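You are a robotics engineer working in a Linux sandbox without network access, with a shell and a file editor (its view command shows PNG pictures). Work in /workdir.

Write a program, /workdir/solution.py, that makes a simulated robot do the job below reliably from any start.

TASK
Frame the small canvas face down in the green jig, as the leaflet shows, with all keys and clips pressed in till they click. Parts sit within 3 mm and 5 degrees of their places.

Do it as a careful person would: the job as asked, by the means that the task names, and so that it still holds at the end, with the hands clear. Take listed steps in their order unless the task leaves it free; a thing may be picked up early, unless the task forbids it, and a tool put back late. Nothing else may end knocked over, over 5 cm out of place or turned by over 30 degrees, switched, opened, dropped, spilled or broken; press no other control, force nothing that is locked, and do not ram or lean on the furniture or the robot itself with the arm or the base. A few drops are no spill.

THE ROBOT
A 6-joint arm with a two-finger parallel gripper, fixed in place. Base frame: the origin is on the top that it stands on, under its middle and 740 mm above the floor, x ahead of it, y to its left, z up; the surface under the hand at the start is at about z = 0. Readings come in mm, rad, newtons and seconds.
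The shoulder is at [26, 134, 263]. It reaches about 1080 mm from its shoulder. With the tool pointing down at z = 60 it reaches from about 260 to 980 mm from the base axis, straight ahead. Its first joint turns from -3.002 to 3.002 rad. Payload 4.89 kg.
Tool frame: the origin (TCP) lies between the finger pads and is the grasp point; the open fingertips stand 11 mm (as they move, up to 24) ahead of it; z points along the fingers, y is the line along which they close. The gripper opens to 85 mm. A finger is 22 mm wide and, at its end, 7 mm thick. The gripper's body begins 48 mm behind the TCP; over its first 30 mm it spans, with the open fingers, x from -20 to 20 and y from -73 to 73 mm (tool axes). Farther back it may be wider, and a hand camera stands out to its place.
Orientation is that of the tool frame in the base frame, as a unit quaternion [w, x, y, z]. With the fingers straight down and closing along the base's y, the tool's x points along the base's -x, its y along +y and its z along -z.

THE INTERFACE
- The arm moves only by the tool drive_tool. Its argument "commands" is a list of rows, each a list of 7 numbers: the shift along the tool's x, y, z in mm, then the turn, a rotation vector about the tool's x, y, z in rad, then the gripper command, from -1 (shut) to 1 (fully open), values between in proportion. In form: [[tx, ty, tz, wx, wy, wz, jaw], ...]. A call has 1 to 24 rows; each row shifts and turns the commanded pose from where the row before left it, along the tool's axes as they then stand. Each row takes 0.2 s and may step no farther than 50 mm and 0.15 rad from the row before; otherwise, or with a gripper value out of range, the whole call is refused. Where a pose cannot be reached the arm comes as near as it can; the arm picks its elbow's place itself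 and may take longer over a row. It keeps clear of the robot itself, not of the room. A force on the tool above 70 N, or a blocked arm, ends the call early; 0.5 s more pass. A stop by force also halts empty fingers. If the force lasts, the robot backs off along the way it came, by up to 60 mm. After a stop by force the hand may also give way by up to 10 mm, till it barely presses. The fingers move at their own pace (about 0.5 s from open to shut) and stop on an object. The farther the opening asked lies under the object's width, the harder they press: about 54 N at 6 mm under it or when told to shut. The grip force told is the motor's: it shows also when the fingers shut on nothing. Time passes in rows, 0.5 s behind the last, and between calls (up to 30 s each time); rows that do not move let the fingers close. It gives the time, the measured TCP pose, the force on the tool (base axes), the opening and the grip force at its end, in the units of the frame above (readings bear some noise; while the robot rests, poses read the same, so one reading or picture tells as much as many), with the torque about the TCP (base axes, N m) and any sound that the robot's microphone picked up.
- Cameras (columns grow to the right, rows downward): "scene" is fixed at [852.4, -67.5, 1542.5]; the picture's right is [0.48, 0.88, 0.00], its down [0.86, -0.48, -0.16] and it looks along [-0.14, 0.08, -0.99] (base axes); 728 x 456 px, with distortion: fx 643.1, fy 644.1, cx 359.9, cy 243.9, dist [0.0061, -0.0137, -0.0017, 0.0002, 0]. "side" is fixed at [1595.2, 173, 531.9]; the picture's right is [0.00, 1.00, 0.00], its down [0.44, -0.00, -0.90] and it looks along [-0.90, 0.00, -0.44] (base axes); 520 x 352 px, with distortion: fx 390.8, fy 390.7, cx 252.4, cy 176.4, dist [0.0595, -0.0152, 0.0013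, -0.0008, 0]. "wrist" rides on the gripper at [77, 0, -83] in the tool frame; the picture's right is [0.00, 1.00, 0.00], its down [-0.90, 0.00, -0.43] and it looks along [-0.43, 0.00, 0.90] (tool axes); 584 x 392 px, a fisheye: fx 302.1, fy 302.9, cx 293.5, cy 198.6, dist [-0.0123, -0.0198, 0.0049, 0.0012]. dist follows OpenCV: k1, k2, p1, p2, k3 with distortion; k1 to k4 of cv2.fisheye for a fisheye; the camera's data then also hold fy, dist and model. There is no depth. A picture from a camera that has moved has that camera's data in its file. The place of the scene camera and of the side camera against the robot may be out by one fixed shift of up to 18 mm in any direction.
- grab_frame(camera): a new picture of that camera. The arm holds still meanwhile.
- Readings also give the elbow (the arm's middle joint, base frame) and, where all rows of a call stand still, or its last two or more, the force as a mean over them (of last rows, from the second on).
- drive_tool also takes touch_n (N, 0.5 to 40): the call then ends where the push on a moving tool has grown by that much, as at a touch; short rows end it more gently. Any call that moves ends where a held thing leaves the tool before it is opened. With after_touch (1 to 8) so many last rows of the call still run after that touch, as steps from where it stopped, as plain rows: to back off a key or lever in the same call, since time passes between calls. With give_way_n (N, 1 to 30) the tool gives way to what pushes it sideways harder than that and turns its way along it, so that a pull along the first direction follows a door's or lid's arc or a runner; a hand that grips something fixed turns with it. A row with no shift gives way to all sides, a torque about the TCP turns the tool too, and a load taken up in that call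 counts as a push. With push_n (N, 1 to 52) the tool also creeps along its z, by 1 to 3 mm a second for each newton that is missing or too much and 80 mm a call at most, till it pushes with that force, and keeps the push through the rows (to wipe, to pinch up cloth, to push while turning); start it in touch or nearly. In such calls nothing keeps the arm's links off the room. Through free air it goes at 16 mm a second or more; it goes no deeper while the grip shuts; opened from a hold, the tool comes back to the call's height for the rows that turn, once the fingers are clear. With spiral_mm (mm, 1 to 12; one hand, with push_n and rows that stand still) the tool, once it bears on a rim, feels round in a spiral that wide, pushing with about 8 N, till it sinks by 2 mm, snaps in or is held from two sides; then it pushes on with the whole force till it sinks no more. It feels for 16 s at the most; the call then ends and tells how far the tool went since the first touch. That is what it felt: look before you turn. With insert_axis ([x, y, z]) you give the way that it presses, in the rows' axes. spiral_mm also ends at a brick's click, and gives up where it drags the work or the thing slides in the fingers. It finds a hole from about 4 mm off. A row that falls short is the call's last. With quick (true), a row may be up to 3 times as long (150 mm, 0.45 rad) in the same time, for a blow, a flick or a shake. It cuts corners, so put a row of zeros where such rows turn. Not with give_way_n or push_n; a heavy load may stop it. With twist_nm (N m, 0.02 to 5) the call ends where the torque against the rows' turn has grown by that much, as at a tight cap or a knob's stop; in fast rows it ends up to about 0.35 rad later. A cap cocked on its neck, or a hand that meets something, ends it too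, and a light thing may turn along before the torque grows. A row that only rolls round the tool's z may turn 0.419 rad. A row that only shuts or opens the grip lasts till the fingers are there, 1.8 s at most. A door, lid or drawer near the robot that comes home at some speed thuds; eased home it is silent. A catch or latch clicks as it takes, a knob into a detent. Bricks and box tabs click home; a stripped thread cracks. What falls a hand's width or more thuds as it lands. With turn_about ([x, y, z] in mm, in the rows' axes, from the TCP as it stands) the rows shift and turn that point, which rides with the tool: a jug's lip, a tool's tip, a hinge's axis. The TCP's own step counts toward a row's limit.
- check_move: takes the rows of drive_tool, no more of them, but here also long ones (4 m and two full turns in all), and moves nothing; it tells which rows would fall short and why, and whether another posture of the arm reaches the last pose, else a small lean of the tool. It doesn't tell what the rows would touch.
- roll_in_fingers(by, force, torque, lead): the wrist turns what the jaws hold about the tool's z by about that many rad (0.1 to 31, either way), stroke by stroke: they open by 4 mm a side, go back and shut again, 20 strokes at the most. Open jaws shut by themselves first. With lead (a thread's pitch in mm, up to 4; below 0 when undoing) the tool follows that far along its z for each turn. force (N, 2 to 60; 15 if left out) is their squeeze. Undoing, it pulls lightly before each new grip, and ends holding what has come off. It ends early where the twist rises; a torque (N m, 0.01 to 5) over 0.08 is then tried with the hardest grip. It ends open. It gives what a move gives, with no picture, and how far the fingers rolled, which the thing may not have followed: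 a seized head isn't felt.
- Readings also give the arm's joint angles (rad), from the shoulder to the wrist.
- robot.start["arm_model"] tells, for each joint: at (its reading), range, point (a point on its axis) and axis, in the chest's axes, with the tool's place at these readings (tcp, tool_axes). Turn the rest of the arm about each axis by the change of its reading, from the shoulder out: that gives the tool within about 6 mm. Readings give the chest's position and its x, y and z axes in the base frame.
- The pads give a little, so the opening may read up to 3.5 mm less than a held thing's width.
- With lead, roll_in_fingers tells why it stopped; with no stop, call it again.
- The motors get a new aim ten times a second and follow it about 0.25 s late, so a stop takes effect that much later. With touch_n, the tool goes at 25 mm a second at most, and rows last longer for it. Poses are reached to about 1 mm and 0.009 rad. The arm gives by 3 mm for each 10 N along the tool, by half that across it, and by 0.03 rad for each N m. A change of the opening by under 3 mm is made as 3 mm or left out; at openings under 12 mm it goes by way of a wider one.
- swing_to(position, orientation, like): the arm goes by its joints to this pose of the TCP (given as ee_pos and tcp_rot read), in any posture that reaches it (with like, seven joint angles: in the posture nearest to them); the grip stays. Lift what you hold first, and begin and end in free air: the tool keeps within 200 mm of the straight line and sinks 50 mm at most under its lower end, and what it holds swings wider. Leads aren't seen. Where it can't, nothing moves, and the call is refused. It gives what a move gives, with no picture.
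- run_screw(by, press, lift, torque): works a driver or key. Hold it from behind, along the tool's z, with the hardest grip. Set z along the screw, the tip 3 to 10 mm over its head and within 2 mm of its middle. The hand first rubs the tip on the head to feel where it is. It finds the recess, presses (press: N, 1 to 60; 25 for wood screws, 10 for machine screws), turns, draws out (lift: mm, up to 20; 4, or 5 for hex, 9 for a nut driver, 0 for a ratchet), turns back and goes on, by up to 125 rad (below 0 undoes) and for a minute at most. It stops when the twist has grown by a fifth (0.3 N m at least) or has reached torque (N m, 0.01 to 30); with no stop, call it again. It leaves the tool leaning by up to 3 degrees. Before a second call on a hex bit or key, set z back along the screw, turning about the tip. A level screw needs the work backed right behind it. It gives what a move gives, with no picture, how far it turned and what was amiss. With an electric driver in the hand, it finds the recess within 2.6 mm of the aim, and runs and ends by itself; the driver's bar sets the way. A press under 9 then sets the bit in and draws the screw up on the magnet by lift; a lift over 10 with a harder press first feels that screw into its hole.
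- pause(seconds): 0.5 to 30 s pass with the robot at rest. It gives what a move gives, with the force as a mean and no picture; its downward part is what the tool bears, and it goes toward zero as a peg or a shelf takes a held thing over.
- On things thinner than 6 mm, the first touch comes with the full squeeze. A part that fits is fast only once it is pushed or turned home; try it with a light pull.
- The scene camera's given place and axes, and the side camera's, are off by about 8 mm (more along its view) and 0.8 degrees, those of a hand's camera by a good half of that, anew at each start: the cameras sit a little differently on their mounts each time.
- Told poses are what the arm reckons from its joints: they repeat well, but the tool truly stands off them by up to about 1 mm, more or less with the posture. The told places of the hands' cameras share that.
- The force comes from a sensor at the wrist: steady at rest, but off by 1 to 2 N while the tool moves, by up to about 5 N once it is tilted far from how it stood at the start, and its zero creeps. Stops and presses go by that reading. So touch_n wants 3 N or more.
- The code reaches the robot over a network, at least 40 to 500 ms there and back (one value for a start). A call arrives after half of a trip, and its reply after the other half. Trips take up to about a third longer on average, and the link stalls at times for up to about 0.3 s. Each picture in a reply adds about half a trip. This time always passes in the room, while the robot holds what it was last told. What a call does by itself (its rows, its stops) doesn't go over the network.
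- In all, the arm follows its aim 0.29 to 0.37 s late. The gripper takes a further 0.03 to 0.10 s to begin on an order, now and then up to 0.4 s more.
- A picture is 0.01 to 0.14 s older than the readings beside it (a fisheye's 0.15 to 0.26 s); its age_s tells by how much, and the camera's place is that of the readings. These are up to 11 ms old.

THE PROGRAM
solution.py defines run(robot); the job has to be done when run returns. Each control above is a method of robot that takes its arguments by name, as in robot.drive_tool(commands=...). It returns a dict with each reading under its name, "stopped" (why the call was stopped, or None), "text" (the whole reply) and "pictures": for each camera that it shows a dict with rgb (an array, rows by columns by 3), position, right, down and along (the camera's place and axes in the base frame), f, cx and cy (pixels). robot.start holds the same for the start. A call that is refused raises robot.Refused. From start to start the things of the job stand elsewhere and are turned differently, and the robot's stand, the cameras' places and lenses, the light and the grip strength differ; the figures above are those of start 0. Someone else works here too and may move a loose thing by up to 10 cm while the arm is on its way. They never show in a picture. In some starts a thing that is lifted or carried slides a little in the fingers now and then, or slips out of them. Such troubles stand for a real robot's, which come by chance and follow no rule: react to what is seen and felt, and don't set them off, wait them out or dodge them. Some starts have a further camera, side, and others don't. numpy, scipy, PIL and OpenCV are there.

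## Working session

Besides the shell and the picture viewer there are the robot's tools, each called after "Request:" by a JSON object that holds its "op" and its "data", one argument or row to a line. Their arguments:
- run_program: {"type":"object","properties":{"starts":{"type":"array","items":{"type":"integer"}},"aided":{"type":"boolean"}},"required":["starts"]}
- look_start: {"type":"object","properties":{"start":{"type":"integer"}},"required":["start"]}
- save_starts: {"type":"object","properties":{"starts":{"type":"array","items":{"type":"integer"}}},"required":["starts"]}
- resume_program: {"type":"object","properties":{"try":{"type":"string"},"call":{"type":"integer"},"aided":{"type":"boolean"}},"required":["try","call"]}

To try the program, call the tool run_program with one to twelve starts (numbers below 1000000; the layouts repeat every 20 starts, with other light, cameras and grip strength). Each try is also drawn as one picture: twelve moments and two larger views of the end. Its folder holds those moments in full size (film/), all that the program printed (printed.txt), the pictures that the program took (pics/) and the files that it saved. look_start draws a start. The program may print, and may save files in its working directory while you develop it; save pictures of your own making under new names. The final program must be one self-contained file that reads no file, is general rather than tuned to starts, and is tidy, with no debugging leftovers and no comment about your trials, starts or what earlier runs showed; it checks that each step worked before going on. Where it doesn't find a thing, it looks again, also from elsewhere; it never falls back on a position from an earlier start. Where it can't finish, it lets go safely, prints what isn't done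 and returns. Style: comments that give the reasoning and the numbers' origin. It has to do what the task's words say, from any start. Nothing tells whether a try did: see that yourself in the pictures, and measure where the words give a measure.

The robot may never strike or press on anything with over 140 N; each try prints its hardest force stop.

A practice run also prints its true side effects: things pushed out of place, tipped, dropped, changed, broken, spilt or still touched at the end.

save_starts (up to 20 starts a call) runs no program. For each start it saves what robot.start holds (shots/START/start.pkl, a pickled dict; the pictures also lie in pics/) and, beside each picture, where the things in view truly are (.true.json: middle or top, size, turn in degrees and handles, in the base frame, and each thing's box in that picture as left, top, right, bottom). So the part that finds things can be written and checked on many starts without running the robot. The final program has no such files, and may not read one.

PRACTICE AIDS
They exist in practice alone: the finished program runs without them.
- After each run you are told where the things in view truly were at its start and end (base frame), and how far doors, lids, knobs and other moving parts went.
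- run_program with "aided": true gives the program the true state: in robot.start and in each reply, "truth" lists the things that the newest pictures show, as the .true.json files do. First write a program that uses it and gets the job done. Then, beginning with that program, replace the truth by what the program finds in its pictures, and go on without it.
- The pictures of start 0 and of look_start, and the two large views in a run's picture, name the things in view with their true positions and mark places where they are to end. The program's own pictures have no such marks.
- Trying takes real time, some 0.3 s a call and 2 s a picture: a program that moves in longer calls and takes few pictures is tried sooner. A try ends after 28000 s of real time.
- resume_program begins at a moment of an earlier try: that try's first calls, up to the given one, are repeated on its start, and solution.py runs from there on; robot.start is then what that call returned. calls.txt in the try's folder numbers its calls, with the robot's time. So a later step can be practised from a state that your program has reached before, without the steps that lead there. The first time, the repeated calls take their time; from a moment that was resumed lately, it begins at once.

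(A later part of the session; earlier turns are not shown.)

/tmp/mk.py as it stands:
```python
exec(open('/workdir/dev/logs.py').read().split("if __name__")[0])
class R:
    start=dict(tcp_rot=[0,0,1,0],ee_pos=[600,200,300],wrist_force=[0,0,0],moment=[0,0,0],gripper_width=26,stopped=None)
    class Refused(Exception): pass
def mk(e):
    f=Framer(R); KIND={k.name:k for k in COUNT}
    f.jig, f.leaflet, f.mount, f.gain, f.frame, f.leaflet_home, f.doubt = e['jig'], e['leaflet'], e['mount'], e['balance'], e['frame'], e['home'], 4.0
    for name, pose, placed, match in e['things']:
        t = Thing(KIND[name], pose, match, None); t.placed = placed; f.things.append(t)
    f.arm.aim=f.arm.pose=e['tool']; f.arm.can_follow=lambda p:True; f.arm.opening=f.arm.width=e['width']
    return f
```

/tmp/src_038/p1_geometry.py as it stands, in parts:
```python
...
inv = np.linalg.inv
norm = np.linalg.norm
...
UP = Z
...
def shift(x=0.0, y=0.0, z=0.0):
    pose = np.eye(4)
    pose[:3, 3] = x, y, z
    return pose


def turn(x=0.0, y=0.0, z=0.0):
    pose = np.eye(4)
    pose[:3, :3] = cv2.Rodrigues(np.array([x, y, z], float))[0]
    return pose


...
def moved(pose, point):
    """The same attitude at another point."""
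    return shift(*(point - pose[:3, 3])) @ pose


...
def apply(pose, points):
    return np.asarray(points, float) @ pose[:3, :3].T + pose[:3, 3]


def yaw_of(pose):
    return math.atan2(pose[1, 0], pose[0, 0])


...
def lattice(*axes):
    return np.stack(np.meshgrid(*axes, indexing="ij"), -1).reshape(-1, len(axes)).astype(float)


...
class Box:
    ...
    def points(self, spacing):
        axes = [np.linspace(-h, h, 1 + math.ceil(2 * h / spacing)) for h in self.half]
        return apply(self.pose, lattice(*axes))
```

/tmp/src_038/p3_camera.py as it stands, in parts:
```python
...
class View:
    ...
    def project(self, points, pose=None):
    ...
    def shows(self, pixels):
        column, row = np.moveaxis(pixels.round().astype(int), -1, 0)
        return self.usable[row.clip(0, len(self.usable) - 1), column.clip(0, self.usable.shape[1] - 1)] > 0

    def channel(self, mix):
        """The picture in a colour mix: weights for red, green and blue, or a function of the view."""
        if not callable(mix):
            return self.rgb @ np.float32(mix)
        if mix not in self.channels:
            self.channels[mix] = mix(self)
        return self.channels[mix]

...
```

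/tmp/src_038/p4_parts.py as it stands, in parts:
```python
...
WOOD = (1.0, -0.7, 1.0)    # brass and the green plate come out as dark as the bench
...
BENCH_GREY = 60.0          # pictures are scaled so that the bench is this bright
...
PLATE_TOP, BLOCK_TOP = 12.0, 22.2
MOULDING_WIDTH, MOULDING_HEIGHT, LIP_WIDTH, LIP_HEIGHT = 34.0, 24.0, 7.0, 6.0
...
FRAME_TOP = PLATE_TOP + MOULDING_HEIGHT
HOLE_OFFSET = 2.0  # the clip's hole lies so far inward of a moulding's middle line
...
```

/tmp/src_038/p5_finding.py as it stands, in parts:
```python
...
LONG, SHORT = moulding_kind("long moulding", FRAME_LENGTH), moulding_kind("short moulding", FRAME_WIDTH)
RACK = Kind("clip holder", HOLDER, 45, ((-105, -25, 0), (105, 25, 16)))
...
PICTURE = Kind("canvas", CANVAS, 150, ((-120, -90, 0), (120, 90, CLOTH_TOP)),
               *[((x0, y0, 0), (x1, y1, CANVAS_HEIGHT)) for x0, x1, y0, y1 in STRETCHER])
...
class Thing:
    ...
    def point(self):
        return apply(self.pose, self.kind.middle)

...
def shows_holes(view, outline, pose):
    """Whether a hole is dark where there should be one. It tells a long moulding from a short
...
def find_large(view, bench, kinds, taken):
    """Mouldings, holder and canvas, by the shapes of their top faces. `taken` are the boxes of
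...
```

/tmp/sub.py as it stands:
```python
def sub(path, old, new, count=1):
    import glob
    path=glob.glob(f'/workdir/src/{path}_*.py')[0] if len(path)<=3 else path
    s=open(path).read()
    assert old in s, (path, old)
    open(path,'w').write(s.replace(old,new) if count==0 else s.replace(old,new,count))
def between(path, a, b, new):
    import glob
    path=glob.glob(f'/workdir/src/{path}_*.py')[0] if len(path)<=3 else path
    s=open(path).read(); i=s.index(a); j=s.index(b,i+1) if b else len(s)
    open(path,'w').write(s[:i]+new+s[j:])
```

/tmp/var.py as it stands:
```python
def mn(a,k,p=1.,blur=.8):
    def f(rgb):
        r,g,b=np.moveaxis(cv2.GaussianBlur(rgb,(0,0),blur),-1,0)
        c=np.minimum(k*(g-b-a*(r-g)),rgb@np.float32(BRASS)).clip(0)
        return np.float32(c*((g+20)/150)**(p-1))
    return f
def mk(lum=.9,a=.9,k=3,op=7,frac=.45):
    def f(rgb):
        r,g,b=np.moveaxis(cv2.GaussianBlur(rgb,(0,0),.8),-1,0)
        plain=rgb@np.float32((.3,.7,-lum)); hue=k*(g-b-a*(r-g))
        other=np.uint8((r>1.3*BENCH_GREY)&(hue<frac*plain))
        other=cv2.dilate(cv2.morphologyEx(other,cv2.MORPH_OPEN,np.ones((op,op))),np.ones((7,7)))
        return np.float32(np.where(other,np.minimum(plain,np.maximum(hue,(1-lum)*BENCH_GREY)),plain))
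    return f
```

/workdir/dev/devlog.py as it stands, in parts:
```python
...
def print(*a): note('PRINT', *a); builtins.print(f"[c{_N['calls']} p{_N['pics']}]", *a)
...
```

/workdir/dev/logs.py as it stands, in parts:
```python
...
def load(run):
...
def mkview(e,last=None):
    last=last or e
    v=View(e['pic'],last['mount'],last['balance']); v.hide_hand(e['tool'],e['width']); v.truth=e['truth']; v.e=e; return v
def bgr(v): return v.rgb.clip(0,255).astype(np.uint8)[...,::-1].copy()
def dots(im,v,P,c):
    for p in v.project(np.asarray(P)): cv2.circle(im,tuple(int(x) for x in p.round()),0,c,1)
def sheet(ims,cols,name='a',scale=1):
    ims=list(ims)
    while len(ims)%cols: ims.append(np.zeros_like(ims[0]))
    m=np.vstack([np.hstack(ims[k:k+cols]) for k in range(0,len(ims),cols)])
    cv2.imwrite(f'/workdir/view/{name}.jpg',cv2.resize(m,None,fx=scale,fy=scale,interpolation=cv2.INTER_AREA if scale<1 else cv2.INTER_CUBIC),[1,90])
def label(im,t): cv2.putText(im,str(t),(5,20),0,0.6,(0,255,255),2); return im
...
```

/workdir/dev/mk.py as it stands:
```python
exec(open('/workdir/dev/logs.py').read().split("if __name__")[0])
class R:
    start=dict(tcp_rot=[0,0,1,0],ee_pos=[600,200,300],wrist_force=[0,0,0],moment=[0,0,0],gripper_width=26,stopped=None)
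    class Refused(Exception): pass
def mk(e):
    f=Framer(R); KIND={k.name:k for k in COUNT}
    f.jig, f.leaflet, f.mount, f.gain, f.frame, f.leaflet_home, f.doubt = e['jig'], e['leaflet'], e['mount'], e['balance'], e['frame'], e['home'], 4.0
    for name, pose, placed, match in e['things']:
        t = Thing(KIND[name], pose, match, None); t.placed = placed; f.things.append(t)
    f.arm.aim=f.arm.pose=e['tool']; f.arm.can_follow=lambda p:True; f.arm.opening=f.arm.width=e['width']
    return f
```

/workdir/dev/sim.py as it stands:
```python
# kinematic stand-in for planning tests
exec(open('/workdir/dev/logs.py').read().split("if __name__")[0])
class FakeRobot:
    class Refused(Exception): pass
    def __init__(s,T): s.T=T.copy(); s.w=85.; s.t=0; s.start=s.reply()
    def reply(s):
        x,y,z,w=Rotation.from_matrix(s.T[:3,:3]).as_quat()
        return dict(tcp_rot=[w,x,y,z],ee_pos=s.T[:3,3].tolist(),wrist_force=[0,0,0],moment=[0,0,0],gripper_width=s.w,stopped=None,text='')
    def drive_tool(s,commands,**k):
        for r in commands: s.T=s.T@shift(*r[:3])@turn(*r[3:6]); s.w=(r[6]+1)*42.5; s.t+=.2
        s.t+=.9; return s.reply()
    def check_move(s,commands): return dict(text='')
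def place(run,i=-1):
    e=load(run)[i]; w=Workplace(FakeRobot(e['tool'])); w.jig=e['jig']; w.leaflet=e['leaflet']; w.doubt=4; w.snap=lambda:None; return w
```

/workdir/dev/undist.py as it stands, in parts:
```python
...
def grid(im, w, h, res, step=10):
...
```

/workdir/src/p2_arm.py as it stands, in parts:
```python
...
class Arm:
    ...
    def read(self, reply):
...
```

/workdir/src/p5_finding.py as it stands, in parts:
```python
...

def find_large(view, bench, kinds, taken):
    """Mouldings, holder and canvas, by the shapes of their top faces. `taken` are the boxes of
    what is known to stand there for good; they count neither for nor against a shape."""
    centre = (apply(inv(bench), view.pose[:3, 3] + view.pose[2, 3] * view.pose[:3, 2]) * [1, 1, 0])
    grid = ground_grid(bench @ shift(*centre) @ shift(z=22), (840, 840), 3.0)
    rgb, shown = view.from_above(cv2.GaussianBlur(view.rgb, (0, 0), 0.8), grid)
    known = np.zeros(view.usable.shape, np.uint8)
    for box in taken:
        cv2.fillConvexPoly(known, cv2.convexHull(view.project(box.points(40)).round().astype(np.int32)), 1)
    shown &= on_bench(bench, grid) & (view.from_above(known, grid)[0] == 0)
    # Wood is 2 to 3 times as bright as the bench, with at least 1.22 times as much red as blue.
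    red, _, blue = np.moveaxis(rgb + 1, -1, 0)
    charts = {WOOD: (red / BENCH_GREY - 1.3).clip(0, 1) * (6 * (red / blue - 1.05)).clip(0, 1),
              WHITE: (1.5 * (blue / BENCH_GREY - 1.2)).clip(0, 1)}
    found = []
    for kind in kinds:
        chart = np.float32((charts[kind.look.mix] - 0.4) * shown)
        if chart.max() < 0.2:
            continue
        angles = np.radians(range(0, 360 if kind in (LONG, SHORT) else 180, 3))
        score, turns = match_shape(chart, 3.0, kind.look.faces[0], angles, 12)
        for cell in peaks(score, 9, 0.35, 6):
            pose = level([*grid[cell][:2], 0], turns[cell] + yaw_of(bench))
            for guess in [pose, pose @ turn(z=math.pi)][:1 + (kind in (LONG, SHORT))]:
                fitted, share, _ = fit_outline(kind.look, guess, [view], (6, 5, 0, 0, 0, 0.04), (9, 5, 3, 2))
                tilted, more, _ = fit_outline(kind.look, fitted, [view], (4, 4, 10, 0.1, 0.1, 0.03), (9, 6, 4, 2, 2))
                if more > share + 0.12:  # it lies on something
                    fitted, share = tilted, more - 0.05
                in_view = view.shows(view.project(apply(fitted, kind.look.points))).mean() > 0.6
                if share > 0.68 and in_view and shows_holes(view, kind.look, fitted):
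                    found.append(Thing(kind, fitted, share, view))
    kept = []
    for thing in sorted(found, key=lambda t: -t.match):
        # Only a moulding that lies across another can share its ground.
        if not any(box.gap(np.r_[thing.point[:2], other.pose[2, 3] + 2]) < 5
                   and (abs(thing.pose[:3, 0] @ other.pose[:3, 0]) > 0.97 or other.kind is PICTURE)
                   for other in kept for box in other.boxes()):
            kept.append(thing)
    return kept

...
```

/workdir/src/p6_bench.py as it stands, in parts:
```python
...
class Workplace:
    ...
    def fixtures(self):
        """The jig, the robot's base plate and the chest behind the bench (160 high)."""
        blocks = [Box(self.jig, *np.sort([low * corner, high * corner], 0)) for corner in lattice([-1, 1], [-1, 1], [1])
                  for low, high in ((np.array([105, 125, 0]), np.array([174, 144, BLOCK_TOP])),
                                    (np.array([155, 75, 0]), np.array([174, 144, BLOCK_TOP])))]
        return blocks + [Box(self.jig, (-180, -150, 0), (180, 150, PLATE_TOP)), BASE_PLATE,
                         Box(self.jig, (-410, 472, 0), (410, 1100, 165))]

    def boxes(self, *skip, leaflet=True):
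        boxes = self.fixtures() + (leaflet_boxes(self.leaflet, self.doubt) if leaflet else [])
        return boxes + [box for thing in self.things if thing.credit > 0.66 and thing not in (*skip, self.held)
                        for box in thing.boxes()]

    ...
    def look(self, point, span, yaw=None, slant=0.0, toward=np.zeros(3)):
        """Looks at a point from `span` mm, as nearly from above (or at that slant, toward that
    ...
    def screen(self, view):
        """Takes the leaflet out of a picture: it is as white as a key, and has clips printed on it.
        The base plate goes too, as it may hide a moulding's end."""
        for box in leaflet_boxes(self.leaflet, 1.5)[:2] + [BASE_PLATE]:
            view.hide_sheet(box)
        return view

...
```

```bash
cd /workdir; export OMP_NUM_THREADS=1 OPENBLAS_NUM_THREADS=1; cat > /tmp/a5.py <<'E'
exec(open('/tmp/mk.py').read())
_fo=fit_outline
def fit_outline(o,p,*a,**k):
    r=_fo(o,p,*a,**k); print('  ',(inv(f.jig)@p)[:3,3].round(1),round(math.degrees(yaw_of(inv(f.jig)@p)),1),'->',(inv(f.jig)@r[0])[:3,3].round(1),round(math.degrees(yaw_of(inv(f.jig)@r[0])),1),r[0][2,:3],round(r[1],2)); return r
L=load('038_start45'); ims=[]
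for i in (58,66,70):
    f=mk(L[i]); v=f.screen(mkview(L[i])); print(i)
    print([(t.kind.name,round(t.match,2),t.point.round()) for t in find_large(v,f.jig,[SHORT],f.fixtures()[:8])])
    im=cv2.cvtColor((v.channel(WOOD)*1.3).clip(0,255).astype(np.uint8),cv2.COLOR_GRAY2BGR); ims.append(im[30:300,150:450])
L=load('038_start57'); v=mkview(L[19]); ims.append(cv2.cvtColor((v.channel(WOOD)*1.1).clip(0,255).astype(np.uint8),cv2.COLOR_GRAY2BGR)[30:300,150:450])
sheet(ims,4,scale=1.3)
E
python3 /tmp/a5.py; cat dev/det.py
```

```text
58
   [-509.3    7.3    0. ] 93.0 -> [-511.3    7.1    0. ] 94.6 [0. 0. 1.] 0.17
   [-511.3    7.1    0. ] 94.6 -> [-509.1    7.1   42.4] 94.5 [0.02 0.02 1.  ] 0.25
   [-509.3    7.3    0. ] -87.0 -> [-512.1   15.9    0. ] -85.4 [0. 0. 1.] 0.28
   [-512.1   15.9    0. ] -85.4 -> [-511.1   19.    24.2] -86.3 [-0.23 -0.02  0.97] 0.36
[]
66
   [-508.5    5.1    0. ] 93.0 -> [-508.5    0.1    0. ] 92.4 [0. 0. 1.] 0.1
   [-508.5    0.1    0. ] 92.4 -> [-508.2    0.1   40.6] 94.6 [ 0.02 -0.    1.  ] 0.23
   [-508.5    5.1    0. ] -87.0 -> [-511.9   16.1    0. ] -85.4 [0. 0. 1.] 0.27
   [-511.9   16.1    0. ] -85.4 -> [-511.2   19.5   24.6] -86.2 [-0.22 -0.02  0.97] 0.36
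[]
70
   [-510.     5.6    0. ] 93.0 -> [-511.1    5.5    0. ] 94.6 [0. 0. 1.] 0.14
   [-511.1    5.5    0. ] 94.6 -> [-509.     5.6   41.6] 94.6 [0.02 0.01 1.  ] 0.25
   [-510.     5.6    0. ] -87.0 -> [-512.    16.1    0. ] -85.4 [0. 0. 1.] 0.28
   [-512.    16.1    0. ] -85.4 -> [-511.3   19.4   24.3] -86.3 [-0.23 -0.02  0.97] 0.36
[]
exec(open('dev/sim.py').read())
from multiprocessing import Pool
RUN={s:f'01{5+(s>7)}_start{s}' for s in range(20) if s!=11}
NAME={'long frame moulding':LONG,'short frame moulding':SHORT,'small canvas':PICTURE,'dovetail key':KEYS,'canvas clip':CLIPS,'clip holder':RACK}
def one(s):
    L=load(RUN[s]); w=place(RUN[s]); last=L[-1]; out=[]; ims=[]; t0=time.time()
    T={}
    for e in L:
        for t in e['truth']:
            if t['name'] in NAME and not any(norm(np.subtract(t['centre'],k))<15 for k in T): T[tuple(t['centre'])]=t
    for e in L:
        if not e['by'].startswith('look<run'): continue
        v=mkview(e,last); w.update(v,[LONG,SHORT,RACK,PICTURE,KEYS,CLIPS]); im=bgr(v)
        for th in w.things:
            if th.view is v: dots(im,v,apply(th.pose,th.kind.look.corners if th.kind.small else th.kind.look.points),(255,0,255))
        ims.append(label(im,s))
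    sheet(ims,2,f'det{s}')
    used=set(); errs=[]
    for th in w.things:
        c=[k for k,t in T.items() if NAME[t['name']] is th.kind and norm(np.subtract(k[:2],th.point[:2]))<14]
        if c: used.add(c[0]); (th.match<.9) and errs.append(f"{th.kind.name[0]}{th.match:.2f}/{norm(np.subtract(c[0][:2],th.point[:2])):.0f}"+('' if th.kind is not KEYS or th.pose[2,2]>.9 else '!')+('' if th.kind is not CLIPS or abs(th.pose[2,1])>.95 else '!'))
        else: th.match>.75 and out.append(f"FALSE {th.kind.name} {th.match:.2f} {apply(inv(w.jig),th.point).round()}")
        if hasattr(th,'colour'): open('/tmp/col.txt','a').write(f"{th.kind.name} {bool(c)} {th.match:.2f} {th.colour[0]} {th.colour[1]} {th.colour[2]}\n")
    out+=[f"MISS {t['name']} {apply(inv(w.jig),k).round()}" for k,t in T.items() if k not in used]
    return f"{s} ({time.time()-t0:.0f}s) "+' '.join(errs)+' | '+'; '.join(out)
if __name__=='__main__':
    cv2.setNumThreads(1)
    with Pool(2) as p: print('\n'.join(p.map(one,eval(sys.argv[1]) if len(sys.argv)>1 else list(RUN))))
```

View /workdir/view/a.jpg

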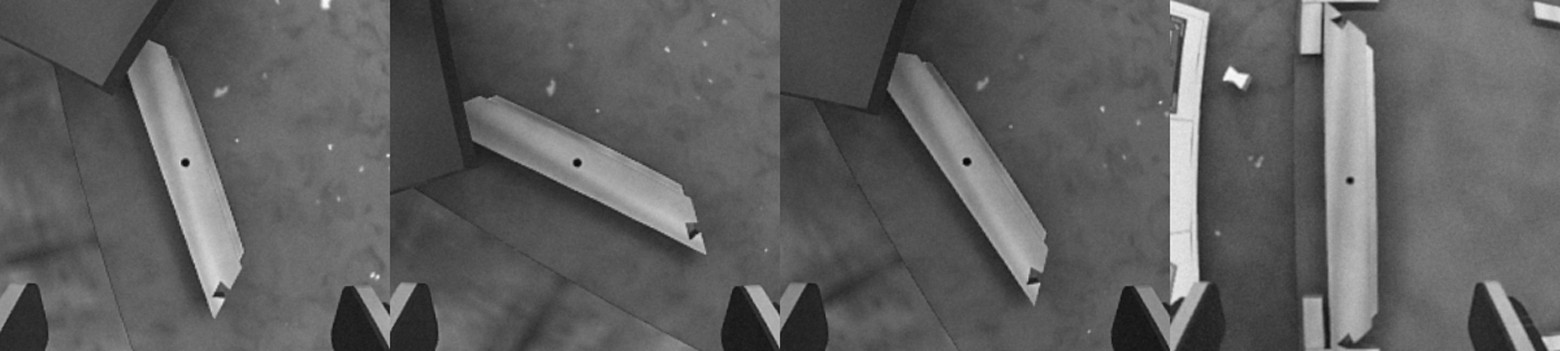

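```bash
cd /workdir; export OMP_NUM_THREADS=1 OPENBLAS_NUM_THREADS=1; cat > dev/largebench.py <<'E'
exec(open('/workdir/dev/mk.py').read())
from multiprocessing import Pool
NAME={'long frame moulding':LONG,'short frame moulding':SHORT,'small canvas':PICTURE,'clip holder':RACK}
def one(run):
    L=load(run); out=[]
    for i,e in enumerate(L):
        if e['jig'] is None or not any(k in e['by'].split('<')[1] for k in ('search_near','survey','check_frame')) and not ('inspect' in e['by'].split('<')[1] and e['tool'][2,3]>200): continue
        if i>130: break
        f=mk(e); v=f.screen(mkview(e)); t0=time.time()
        taken=f.fixtures()[:8]+[b for t in f.things if t.placed for b in t.boxes()]
        found=find_large(v,f.jig,[LONG,SHORT,RACK,PICTURE],taken); t0=time.time()-t0
        T=[t for t in e['truth'] if t['name'] in NAME]; used=[]
        for t in T:
            c=np.array(t['centre'],float); k=NAME[t['name']]
            if any(p.placed and norm(p.point-c)<15 for p in f.things): continue
            m=[x for x in found if x.kind is k and norm(x.point-c)<12]; used+=m
            good=v.shows(v.project(c+8*UP)) and norm((c-v.pose[:3,3])[:2])<0.7*v.pose[2,3]
            out.append((run,i,k.name,'hit' if m else 'miss' if good else 'far',round(m[0].match,2) if m else 0,round(norm(m[0].point-c),1) if m else 0,t0))
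        out+=[(run,i,x.kind.name,'false',round(x.match,2),x.point.round().tolist(),t0) for x in found if x not in used]
    return out
if __name__=='__main__':
    cv2.setNumThreads(1)
    runs=[r.split('/')[-1] for r in sorted(glob.glob('/workdir/runs/03[78]*'))]
    with Pool(2) as p: R=sum(p.map(one,runs,1),[])
    pickle.dump(R,open(sys.argv[1],'wb'))
    from collections import Counter
    print(sorted(Counter((r[2],r[3]) for r in R).items())); print('time',np.mean([r[6] for r in R]),'err',np.percentile([r[5] for r in R if r[3]=='hit'],[50,90,99]))
    print([r[:6] for r in R if r[3]=='false'])
E
time python3 dev/largebench.py /tmp/old.pkl
```

```text
[(('canvas', 'false'), 27), (('canvas', 'far'), 418), (('canvas', 'hit'), 110), (('canvas', 'miss'), 3), (('clip holder', 'false'), 47), (('clip holder', 'far'), 102), (('clip holder', 'hit'), 115), (('clip holder', 'miss'), 4), (('long moulding', 'far'), 272), (('long moulding', 'hit'), 189), (('long moulding', 'miss'), 10), (('short moulding', 'far'), 417), (('short moulding', 'hit'), 344), (('short moulding', 'miss'), 19)]
time 0.8227589698611514 err [1.   1.83 6.23]
[('037_start34', 14, 'canvas', 'false', np.float64(0.81), [374.0, 934.0, 9.0]), ('037_start34', 32, 'canvas', 'false', np.float64(0.93), [386.0, 917.0, 9.0]), ('037_start34', 37, 'canvas', 'false', np.float64(0.89), [386.0, 917.0, 9.0]), ('037_start34', 52, 'clip holder', 'false', np.float64(1.0), [170.0, 862.0, 8.0]), ('037_start35', 13, 'canvas', 'false', np.float64(0.94), [901.0, 317.0, 9.0]), ('037_start35', 31, 'canvas', 'false', np.float64(0.77), [678.0, 152.0, 6.0]), ('037_start35', 39, 'clip holder', 'false', np.float64(0.99), [727.0, 487.0, 8.0]), ('037_start35', 57, 'clip holder', 'false', np.float64(0.98), [727.0, 487.0, 8.0]), ('037_start35',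 78, 'clip holder', 'false', np.float64(0.99), [727.0, 487.0, 8.0]), ('037_start36', 33, 'clip holder', 'false', np.float64(1.0), [170.0, 761.0, 8.0]), ('037_start36', 37, 'clip holder', 'false', np.float64(1.0), [170.0, 761.0, 8.0]), ('037_start37', 31, 'clip holder', 'false', np.float64(1.0), [728.0, 490.0, 8.0]), ('037_start37', 35, 'clip holder', 'false', np.float64(0.99), [728.0, 490.0, 8.0]), ('037_start37', 62, 'clip holder', 'false', np.float64(0.98), [728.0, 491.0, 8.0]), ('037_start38', 45, 'clip holder', 'false', np.float64(1.0), [693.0, 451.0, 8.0]), ('037_start39', 11, 'canvas', 'false', np.float64(0.95), [918.0, 406.0, 9.0]), ('037_start39', 38, 'canvas', 'false', np.float64(0.83), [919.0, 377.0, 9.0]), ('037_start39', 42, 'canvas', 'false', np.float64(0.82), [918.0, 375.0, 9.0]), ('037_start39', 55, 'clip holder', 'false', np.float64(0.95), [691.0, 525.0, 8.0]), ('037_start40', 11, 'canvas', 'false', np.float64(0.76), [900.0, 417.0, 9.0]), ('037_start40', 46, 'canvas', 'false', np.float64(1.0), [928.0, 371.0, 9.0]), ('037_start40', 46, 'clip holder', 'false', np.float64(0.94), [728.0, 484.0, 8.0]), ('037_start40', 118, 'canvas', 'false', np.float64(1.0), [925.0, 367.0, 9.0]), ('037_start40', 118, 'clip holder', 'false', np.float64(0.94), [728.0, 483.0, 8.0]), ('037_start41', 29, 'clip holder', 'false', np.float64(1.0), [727.0, 488.0, 8.0]), ('037_start41', 39, 'clip holder', 'false', np.float64(1.0), [728.0, 487.0, 8.0]), ('037_start41', 57, 'clip holder', 'false', np.float64(1.0), [728.0, 488.0, 8.0]), ('037_start43', 42, 'clip holder', 'false', np.float64(0.9), [693.0, 524.0, 8.0]), ('037_start43', 46, 'clip holder', 'false', np.float64(0.9), [693.0, 524.0, 8.0]), ('037_start43', 66, 'clip holder', 'false', np.float64(0.92), [693.0, 524.0, 8.0]), ('037_start43',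 103, 'clip holder', 'false', np.float64(0.95), [693.0, 524.0, 8.0]), ('037_start47', 11, 'canvas', 'false', np.float64(0.94), [412.0, 840.0, 9.0]), ('037_start47', 26, 'canvas', 'false', np.float64(0.72), [353.0, 809.0, 9.0]), ('037_start47', 34, 'canvas', 'false', np.float64(0.98), [401.0, 792.0, 9.0]), ('037_start47', 38, 'canvas', 'false', np.float64(0.98), [401.0, 794.0, 9.0]), ('037_start47', 38, 'clip holder', 'false', np.float64(0.98), [153.0, 749.0, 8.0]), ('037_start47', 53, 'canvas', 'false', np.float64(0.96), [401.0, 790.0, 9.0]), ('037_start48', 33, 'clip holder', 'false', np.float64(1.0), [727.0, 488.0, 8.0]), ('037_start48', 42, 'clip holder', 'false', np.float64(1.0), [727.0, 488.0, 8.0]), ('037_start48', 60, 'clip holder', 'false', np.float64(1.0), [727.0, 489.0, 8.0]), ('037_start52', 28, 'clip holder', 'false', np.float64(1.0), [169.0, 761.0, 8.0]), ('037_start52', 37, 'clip holder', 'false', np.float64(0.95), [172.0, 756.0, 12.0]), ('038_start40', 11, 'canvas', 'false', np.float64(0.76), [903.0, 416.0, 9.0]), ('038_start40', 54, 'canvas', 'false', np.float64(0.91), [932.0, 376.0, 9.0]), ('038_start40', 63, 'canvas', 'false', np.float64(1.0), [928.0, 370.0, 9.0]), ('038_start40', 63, 'clip holder', 'false', np.float64(0.94), [728.0, 485.0, 8.0]), ('038_start40', 83, 'clip holder', 'false', np.float64(0.91), [729.0, 486.0, 8.0]), ('038_start42', 38, 'clip holder', 'false', np.float64(1.0), [693.0, 452.0, 8.0]), ('038_start44', 61, 'clip holder', 'false', np.float64(1.0), [731.0, 490.0, 8.0]), ('038_start45', 11, 'canvas', 'false', np.float64(0.69), [906.0, 359.0, 9.0]), ('038_start45', 28, 'clip holder', 'false', np.float64(1.0), [728.0, 487.0, 8.0]), ('038_start45', 89, 'clip holder', 'false', np.float64(1.0), [728.0, 488.0, 8.0]), ('038_start46', 11,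 'canvas', 'false', np.float64(0.98), [413.0, 810.0, 9.0]), ('038_start46', 28, 'clip holder', 'false', np.float64(1.0), [168.0, 761.0, 8.0]), ('038_start46', 36, 'clip holder', 'false', np.float64(1.0), [168.0, 761.0, 8.0]), ('038_start49', 14, 'canvas', 'false', np.float64(0.71), [445.0, 872.0, 9.0]), ('038_start49', 15, 'canvas', 'false', np.float64(0.82), [436.0, 902.0, 9.0]), ('038_start49', 35, 'clip holder', 'false', np.float64(0.97), [170.0, 860.0, 8.0]), ('038_start49', 62, 'clip holder', 'false', np.float64(0.97), [170.0, 860.0, 8.0]), ('038_start50', 11, 'canvas', 'false', np.float64(0.69), [859.0, 389.0, 9.0]), ('038_start50', 29, 'clip holder', 'false', np.float64(0.89), [656.0, 486.0, 8.0]), ('038_start50', 95, 'clip holder', 'false', np.float64(0.99), [692.0, 522.0, 8.0]), ('038_start53', 35, 'clip holder', 'false', np.float64(0.97), [728.0, 488.0, 8.0]), ('038_start53', 62, 'clip holder', 'false', np.float64(1.0), [728.0, 488.0, 8.0]), ('038_start54', 11, 'canvas', 'false', np.float64(0.77), [372.0, 934.0, 9.0]), ('038_start54', 28, 'canvas', 'false', np.float64(0.8), [386.0, 914.0, 9.0]), ('038_start54', 32, 'canvas', 'false', np.float64(0.89), [386.0, 916.0, 9.0]), ('038_start54', 47, 'clip holder', 'false', np.float64(1.0), [169.0, 860.0, 8.0]), ('038_start55', 33, 'clip holder', 'false', np.float64(1.0), [728.0, 487.0, 8.0]), ('038_start55', 42, 'clip holder', 'false', np.float64(1.0), [728.0, 487.0, 8.0]), ('038_start55', 48, 'clip holder', 'false', np.float64(0.93), [728.0, 487.0, 8.0]), ('038_start55', 67, 'clip holder', 'false', np.float64(1.0), [728.0, 487.0, 8.0]), ('038_start56', 38, 'clip holder', 'false', np.float64(1.0), [171.0, 758.0, 8.0]), ('038_start57', 75, 'clip holder', 'false', np.float64(1.0), [727.0, 489.0, 8.0])]
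real	3m58.388s
user	7m28.752s
sys	0m3.604s
```

```bash
cd /workdir; export OMP_NUM_THREADS=1 OPENBLAS_NUM_THREADS=1; python3 - <<'E'
exec(open('/tmp/sub.py').read())
sub('p5','''def find_large(view, bench, kinds, taken):''','''def large_guesses(view, kind, pose):
    """Poses to start a fit from: on the bench, then on the jig or the frame. A moulding is set
    on its hole, the darkest spot near its middle, as a hidden end leaves its place open."""
    poses = [pose]
    if kind in (LONG, SHORT):
        spots = apply(pose, lattice(np.arange(-42, 43), np.arange(-7, 8), [MOULDING_HEIGHT]))
        pixels = view.project(spots)
        red = map_coordinates(cv2.GaussianBlur(view.rgb[..., 0], (0, 0), 1.2), pixels.T[::-1], order=1)
        pose = moved(pose, spots[np.where(view.shows(pixels), red, np.inf).argmin()])
        poses = [pose @ turn(z=flip) @ shift(0, -HOLE_OFFSET, -MOULDING_HEIGHT) for flip in (0, math.pi)]
    sight = apply(poses[0], kind.look.points.mean(0)) - view.pose[:3, 3]
    return [[shift(*sight * height / sight[2]) @ pose for pose in poses] for height in (0, 16, 34)]


def fit_large(view, kind, guess):
    pose, share, _ = fit_outline(kind.look, guess, [view], (6, 5, 0, 0, 0, 0.04), (9, 5, 3, 2))
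    tilted, more, _ = fit_outline(kind.look, pose, [view], (4, 4, 10, 0.1, 0.1, 0.03), (9, 6, 4, 2, 2))
    if more > share + 0.12 or guess[2, 3] > 1:  # it lies on something
        pose, share = tilted, more - 0.05
    in_view = view.shows(view.project(apply(pose, kind.look.points))).mean() > 0.6
    return Thing(kind, pose, share if in_view and shows_holes(view, kind.look, pose) else 0.0, view)


def find_large(view, bench, kinds, taken):''')
between('p5','''            for guess in [pose, pose @ turn(z=math.pi)]''','''    kept = []''','''            for guesses in large_guesses(view, kind, pose):
                thing = max((fit_large(view, kind, guess) for guess in guesses), key=lambda thing: thing.match)
                if thing.match > 0.68:
                    found.append(thing)
                    break
''')
sub('/workdir/dev/largebench.py',"print([r[:6] for r in R if r[3]=='false'])","""O={r[:3]+(r[3]=='false',):r for r in pickle.load(open('/tmp/old.pkl','rb'))}
    print('new false',[r[:6] for r in R if r[3]=='false' and r[:3]+(True,) not in O])
    print('miss',[r[:3] for r in R if r[3]=='miss'])
    print('bad',[r[:6] for r in R if r[3]=='hit' and r[5]>5 and 'mould' in r[2]])""")
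E
time python3 dev/largebench.py /tmp/new.pkl | sed 's/np.float64//g'
```

```text
[(('canvas', 'false'), 33), (('canvas', 'far'), 417), (('canvas', 'hit'), 111), (('canvas', 'miss'), 3), (('clip holder', 'false'), 49), (('clip holder', 'far'), 102), (('clip holder', 'hit'), 115), (('clip holder', 'miss'), 4), (('long moulding', 'far'), 271), (('long moulding', 'hit'), 192), (('long moulding', 'miss'), 8), (('short moulding', 'far'), 415), (('short moulding', 'hit'), 351), (('short moulding', 'miss'), 14)]
time 1.292924762744126 err [1.   1.8  6.72]
new false [('037_start41', 11, 'canvas', 'false', (0.83), [866.0, 353.0, 25.0]), ('037_start43', 14, 'canvas', 'false', (0.9), [857.0, 357.0, 14.0]), ('038_start46', 49, 'canvas', 'false', (0.91), [423.0, 791.0, 25.0]), ('038_start49', 31, 'canvas', 'false', (0.95), [457.0, 851.0, 24.0]), ('038_start49', 31, 'clip holder', 'false', (0.79), [190.0, 822.0, 43.0]), ('038_start53', 20, 'canvas', 'false', (0.7), [635.0, 126.0, 40.0]), ('038_start53', 31, 'clip holder', 'false', (0.92), [724.0, 473.0, 21.0]), ('038_start55', 19, 'canvas', 'false', (0.75), [630.0, 130.0, 40.0])]
miss [('037_start34', 17, 'short moulding'), ('037_start37', 19, 'long moulding'), ('037_start37', 20, 'short moulding'), ('037_start38', 28, 'long moulding'), ('037_start38', 60, 'clip holder'), ('037_start40', 19, 'long moulding'), ('037_start40', 25, 'short moulding'), ('037_start41', 16, 'long moulding'), ('037_start41', 58, 'clip holder'), ('037_start43', 26, 'short moulding'), ('037_start52', 14, 'short moulding'), ('037_start52', 17, 'short moulding'), ('038_start42', 12, 'canvas'), ('038_start42', 19, 'long moulding'), ('038_start42', 25, 'short moulding'), ('038_start42', 52, 'clip holder'), ('038_start44', 22, 'long moulding'), ('038_start44', 24,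 'short moulding'), ('038_start45', 40, 'canvas'), ('038_start45', 61, 'canvas'), ('038_start46', 17, 'short moulding'), ('038_start46', 21, 'short moulding'), ('038_start49', 17, 'short moulding'), ('038_start49', 88, 'clip holder'), ('038_start54', 14, 'short moulding'), ('038_start55', 20, 'long moulding'), ('038_start57', 16, 'long moulding'), ('038_start57', 17, 'short moulding'), ('038_start57', 20, 'short moulding')]
bad [('038_start45', 17, 'long moulding', 'hit', (0.9), (10.0))]
real	6m3.331s
user	11m37.106s
sys	0m3.469s
```

```bash
cd /workdir; export OMP_NUM_THREADS=1 OPENBLAS_NUM_THREADS=1; cat > /tmp/a6.py <<'E'
exec(open('/workdir/dev/mk.py').read())
ims=[]
for run,i in [('037_start35',31),('038_start53',20),('038_start55',19),('038_start57',19),('038_start57',16),('038_start55',20),('038_start44',22),('038_start42',19),('038_start45',17)]:
    e=load(run)[i]; f=mk(e); v=f.screen(mkview(e)); im=bgr(v)
    taken=f.fixtures()[:8]+[b for t in f.things if t.placed for b in t.boxes()]
    found=find_large(v,f.jig,[LONG,SHORT,RACK,PICTURE],taken)
    for t in found: dots(im,v,apply(t.pose,t.kind.look.points),(255,0,255))
    print(run,i,[(t.kind.name,round(float(t.match),2),t.point.round()) for t in found]); ims.append(label(im,f'{run} {i}'))
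sheet(ims,3,scale=.85)
E
python3 /tmp/a6.py
```

```text
037_start35 31 [('canvas', 0.77, array([678., 152.,   6.]))]
038_start53 20 [('long moulding', 1.0, array([ 398., -130.,   12.])), ('short moulding', 1.0, array([ 271., -259.,   12.])), ('short moulding', 1.0, array([ 350., -198.,   12.])), ('long moulding', 0.9, array([462., -79.,  12.])), ('canvas', 0.7, array([635., 126.,  40.]))]
038_start55 19 [('long moulding', 1.0, array([398., -14.,  12.])), ('short moulding', 1.0, array([ 336., -176.,   12.])), ('short moulding', 1.0, array([ 260., -265.,   12.])), ('long moulding', 0.95, array([ 404., -134.,   12.])), ('canvas', 0.75, array([630., 130.,  40.]))]
038_start57 19 [('long moulding', 0.73, array([523., 178.,  29.]))]
038_start57 16 [('long moulding', 1.0, array([291., -23.,  12.])), ('short moulding', 1.0, array([ 319., -162.,   12.])), ('short moulding', 1.0, array([ 240., -221.,   12.]))]
038_start55 20 [('short moulding', 1.0, array([ 336., -176.,   12.])), ('short moulding', 1.0, array([ 260., -265.,   12.])), ('long moulding', 0.98, array([ 404., -134.,   12.]))]
038_start44 22 [('short moulding', 1.0, array([ 296., -144.,   12.])), ('short moulding', 1.0, array([ 279., -290.,   12.]))]
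038_start42 19 [('short moulding', 1.0, array([ 252., -322.,   12.])), ('short moulding', 0.87, array([ 274., -205.,   12.]))]
038_start45 17 [('short moulding', 1.0, array([ 366., -205.,   12.])), ('short moulding', 0.94, array([ 215., -229.,   12.])), ('long moulding', 0.9, array([417., -33.,  22.])), ('long moulding', 0.85, array([ 402., -110.,   12.]))]
```

View /workdir/view/a.jpg

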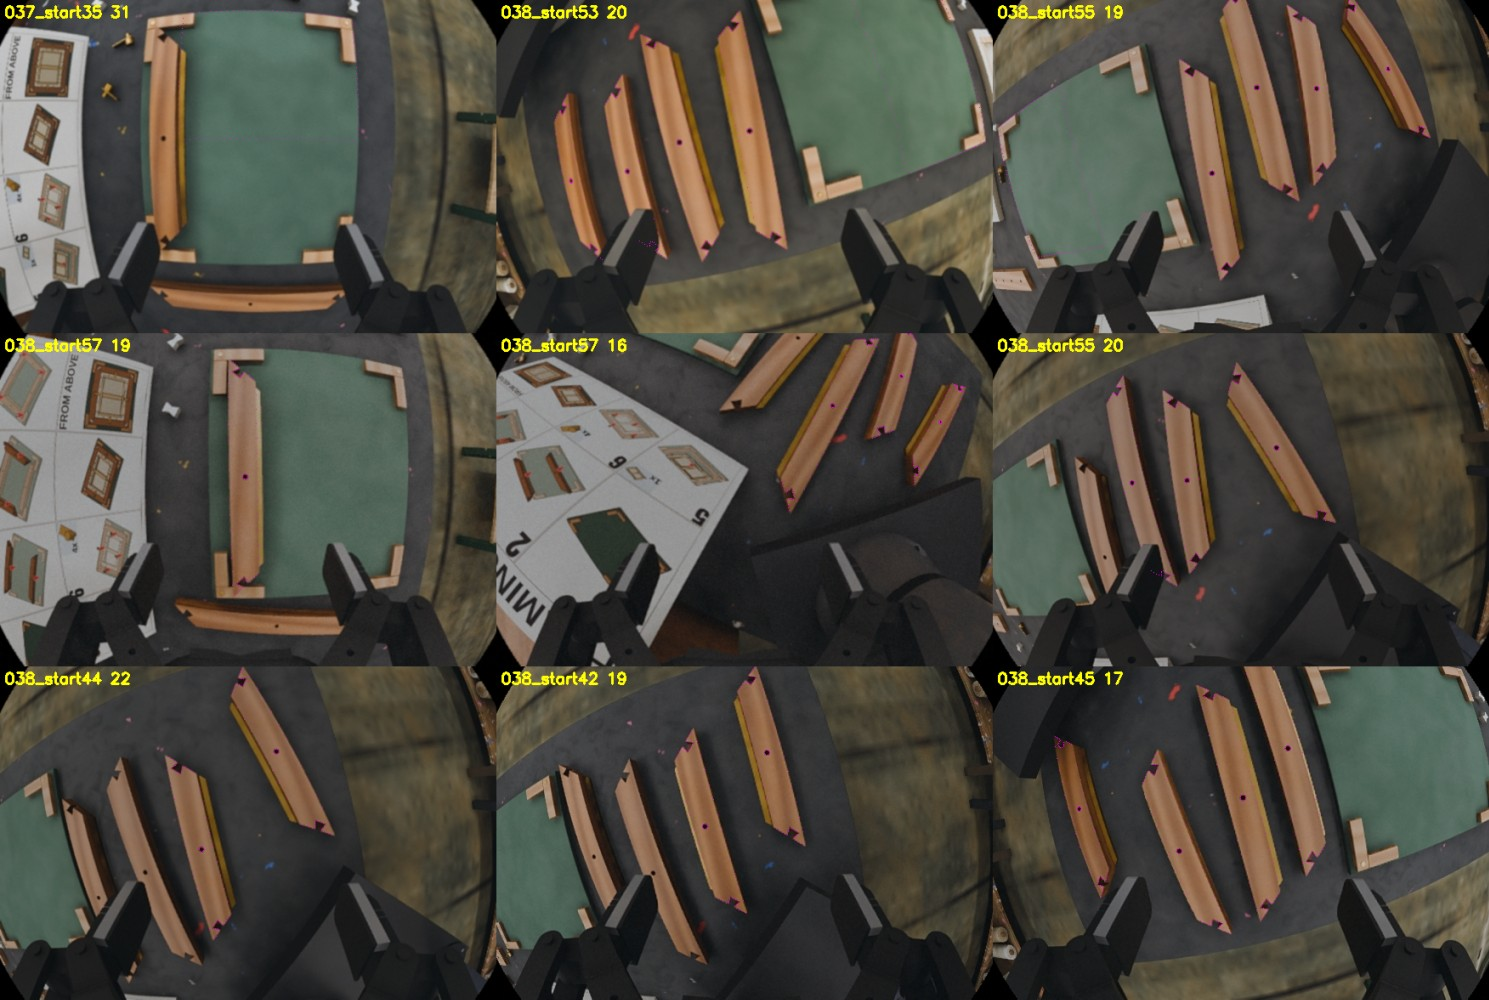

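```bash
cd /workdir; export OMP_NUM_THREADS=1 OPENBLAS_NUM_THREADS=1; python3 - <<'E'
exec(open('/tmp/sub.py').read())
sub('p5',"WHITE: (1.5 * (blue / BENCH_GREY - 1.2)).clip(0, 1)}","WHITE: (1.5 * (np.minimum(red, blue) / BENCH_GREY - 1.2)).clip(0, 1)}")
sub('p5','def large_guesses(view, kind, pose):','def large_guesses(view, kind, pose, heights):')
sub('p5','''    """Poses to start a fit from: on the bench, then on the jig or the frame. A moulding is set
    on its hole, the darkest spot near its middle, as a hidden end leaves its place open."""''','''    """For each height, the poses to start a fit from. A moulding is set on its hole, the
    darkest spot near its middle, as a hidden end leaves its place open."""''')
sub('p5','for height in (0, 16, 34)]','for height in heights]')
sub('p5','''            for guesses in large_guesses(view, kind, pose):''','''            over_jig = np.all(np.abs(apply(inv(bench), grid[cell])[:2]) < (200, 170))
            for guesses in large_guesses(view, kind, pose, (0, PLATE_TOP + 4, FRAME_TOP) if over_jig else (0,)):''')
E
cat > /tmp/a7.py <<'E'
exec(open('/workdir/dev/mk.py').read())
_fo=fit_outline
def fit_outline(o,p,*a,**k):
    r=_fo(o,p,*a,**k)
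    if V: print('  ',(inv(f.jig)@p)[:3,3].round(1),round(math.degrees(yaw_of(inv(f.jig)@p)),1),'->',(inv(f.jig)@r[0])[:3,3].round(1),round(math.degrees(yaw_of(inv(f.jig)@r[0])),1),r[0][2,:3],round(r[1],2))
    return r
for run,i in [('037_start35',31),('038_start53',20),('038_start55',19),('038_start57',19),('038_start45',17)]:
    V=i==17
    e=load(run)[i]; f=mk(e); v=f.screen(mkview(e))
    taken=f.fixtures()[:8]+[b for t in f.things if t.placed for b in t.boxes()]
    found=find_large(v,f.jig,[LONG] if V else [LONG,SHORT,RACK,PICTURE],taken)
    print(run,i,[(t.kind.name,round(float(t.match),2),t.point.round()) for t in found])
E
python3 /tmp/a7.py; grep -n "grip(" src/p[689]*.py; cat dev/clipbench.py | head -30
```

```text
037_start35 31 []
038_start53 20 [('long moulding', 1.0, array([ 398., -130.,   12.])), ('short moulding', 1.0, array([ 271., -259.,   12.])), ('short moulding', 1.0, array([ 350., -198.,   12.])), ('long moulding', 0.9, array([462., -79.,  12.]))]
038_start55 19 [('long moulding', 1.0, array([398., -14.,  12.])), ('short moulding', 1.0, array([ 336., -176.,   12.])), ('short moulding', 1.0, array([ 260., -265.,   12.])), ('long moulding', 0.95, array([ 404., -134.,   12.]))]
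038_start57 19 [('long moulding', 0.73, array([523., 178.,  29.]))]
   [-296.8  -16.9    0. ] -90.0 -> [-296.6  -16.8    0. ] -89.4 [0. 0. 1.] 0.85
   [-296.6  -16.8    0. ] -89.4 -> [-296.8  -16.8    0.2] -89.4 [ 0. -0.  1.] 0.85
   [-292.8  -16.9    0. ] 90.0 -> [-292.7  -16.9    0. ] 88.5 [0. 0. 1.] 0.28
   [-292.7  -16.9    0. ] 88.5 -> [-292.7  -19.5   16.4] 89.2 [-0.11 -0.    0.99] 0.32
   [-230.8   27.1    0. ] -90.0 -> [-231.   27.    0.] -88.4 [0. 0. 1.] 0.79
   [-231.   27.    0.] -88.4 -> [-231.1   27.8    9.8] -87.6 [-0.08  0.06  0.99] 0.95
   [-226.8   27.1    0. ] 90.0 -> [-228.7   27.4    0. ] 91.5 [0. 0. 1.] 0.29
   [-228.7   27.4    0. ] 91.5 -> [-230.7   25.4   13.4] 91.5 [-0.01 -0.1   1.  ] 0.48
   [-230.8   27.1    0. ] -90.0 -> [-231.   27.    0.] -88.4 [0. 0. 1.] 0.79
   [-231.   27.    0.] -88.4 -> [-231.1   27.8    9.8] -87.6 [-0.08  0.06  0.99] 0.95
   [-226.8   27.1    0. ] 90.0 -> [-228.7   27.4    0. ] 91.5 [0. 0. 1.] 0.29
   [-228.7   27.4    0. ] 91.5 -> [-230.7   25.4   13.4] 91.5 [-0.01 -0.1   1.  ] 0.48
   [-382.3  -57.8    0. ] 96.0 -> [-382.7  -57.9    0. ] 96.2 [0. 0. 1.] 0.44
   [-382.7  -57.9    0. ] 96.2 -> [-383.   -57.5    4.3] 96.2 [0.   0.05 1.  ] 0.44
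   [-386.3  -58.2    0. ] -84.0 -> [-382.8  -57.8    0. ] -83.7 [0. 0. 1.] 0.29
   [-382.8  -57.8    0. ] -83.7 -> [-382.6  -57.4    5.2] -83.7 [ 0.   -0.05  1.  ] 0.31
   [-382.8  -58.     0. ] 96.0 -> [-382.7  -57.9    0. ] 96.2 [0. 0. 1.] 0.44
   [-382.7  -57.9    0. ] 96.2 -> [-383.   -57.5    4.3] 96.2 [0.   0.05 1.  ] 0.44
   [-386.8  -58.4    0. ] -84.0 -> [-382.8  -58.     0. ] -83.7 [0. 0. 1.] 0.29
   [-382.8  -58.     0. ] -83.7 -> [-382.6  -58.     5.2] -83.8 [ 0.   -0.05  1.  ] 0.29
   [-509.2   31.5    0. ] 96.0 -> [-513.    31.1    0. ] 94.6 [0. 0. 1.] 0.45
   [-513.    31.1    0. ] 94.6 -> [-512.8   31.6    0.8] 94.6 [-0.    0.01  1.  ] 0.42
   [-513.2   31.     0. ] -84.0 -> [-513.    31.2    0. ] -85.5 [0. 0. 1.] 0.75
   [-513.    31.2    0. ] -85.5 -> [-513.5   30.9   -0.3] -84.9 [ 0.01 -0.01  1.  ] 0.73
038_start45 17 [('long moulding', 0.9, array([417., -33.,  22.])), ('long moulding', 0.85, array([ 402., -110.,   12.]))]
src/p6_bench.py:249:        self.arm.grip(85)
src/p6_bench.py:292:        self.arm.grip(85)
src/p8_handling.py:106:            self.arm.grip(85)
src/p8_handling.py:143:        self.arm.grip(85)
src/p8_handling.py:173:        self.arm.grip(grasp.opening)
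src/p8_handling.py:201:            arm.grip(0)
src/p8_handling.py:207:            arm.grip(grasp.opening)
src/p8_handling.py:256:        arm.grip(self.release)
src/p8_handling.py:311:        self.arm.grip(85)
src/p8_handling.py:412:        arm.grip(40)
src/p8_handling.py:417:            arm.grip(0)
src/p8_handling.py:428:            arm.grip(40)
src/p9_job.py:201:        self.arm.grip(85)
src/p9_job.py:222:        arm.grip(0)
src/p9_job.py:248:        self.arm.grip(85)
src/p9_job.py:259:        self.arm.grip(85)
src/p9_job.py:277:        arm.grip(plan.grasp.opening)
src/p9_job.py:388:            arm.grip(85)
exec(open('dev/sim.py').read())
from multiprocessing import Pool
KIND={k.name:k for k in COUNT}
S=pickle.load(open('/tmp/clipset.pkl','rb'))
def gam(p,a,b,k,off=10):
    def f(rgb):
        r,g,bl=np.moveaxis((cv2.GaussianBlur(rgb,(0,0),.6)+off)**p if p else np.log(cv2.GaussianBlur(rgb,(0,0),.6)+off),-1,0)
        return np.float32(k*np.minimum(g-bl-a*(r-g),b*(r-bl)).clip(0))
    return f
if os.path.exists('/tmp/var.py'): exec(open('/tmp/var.py').read())
def one(k):
    e=S[k]; v=mkview(e); w=Workplace(FakeRobot(e['tool'])); w.jig=e['jig']; w.leaflet=e['leaflet']; w.doubt=4
    for n,p,pl,m in e['things']:
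        t=Thing(KIND[n],p,m,None); t.placed=pl
        if pl or not t.kind.small: w.things.append(t)
    w.update(v,[CLIPS]); F=[t for t in w.things if t.view is v]; res=[]; used=[]
    for t in e['truth']:
        if t['name']!='canvas clip': continue
        P=np.array(t['centre'],float)
        if any(th.placed and th.kind is CLIPS and norm(th.point-P)<15 for th in w.things): continue
        sight=(P-v.pose[:3,3])/norm(P-v.pose[:3,3]); c=[f for f in F if norm(np.cross(f.point-P,sight))<14]; used+=c
        ray=np.linspace(P,v.pose[:3,3],60)
        good=v.shows(v.project(P+lattice([-22,0,22],[-22,0,22],[0]))).all() and norm((P-v.pose[:3,3])[:2])<.75*v.pose[2,3] and min(b.gap(ray).min() for b in leaflet_boxes(w.leaflet,10)+[BASE_PLATE])>6
        if good: res.append(('T',k,P,c[0].match if c else 0,norm((c[0].point-P)[:2]) if c else 0,t['tilt'],v.scale(P),c[0].pose if c else None))
    res+=[('F',k,f.point,f.match,0,0,v.scale(f.point),f.pose) for f in F if f not in used]
    return res
def bench(name,idx):
    t0=time.time()
    with Pool(2) as p: R=sum(p.map(one,idx,4),[])
    pickle.dump(R,open(f'/tmp/bench_{name}.pkl','wb'))
```

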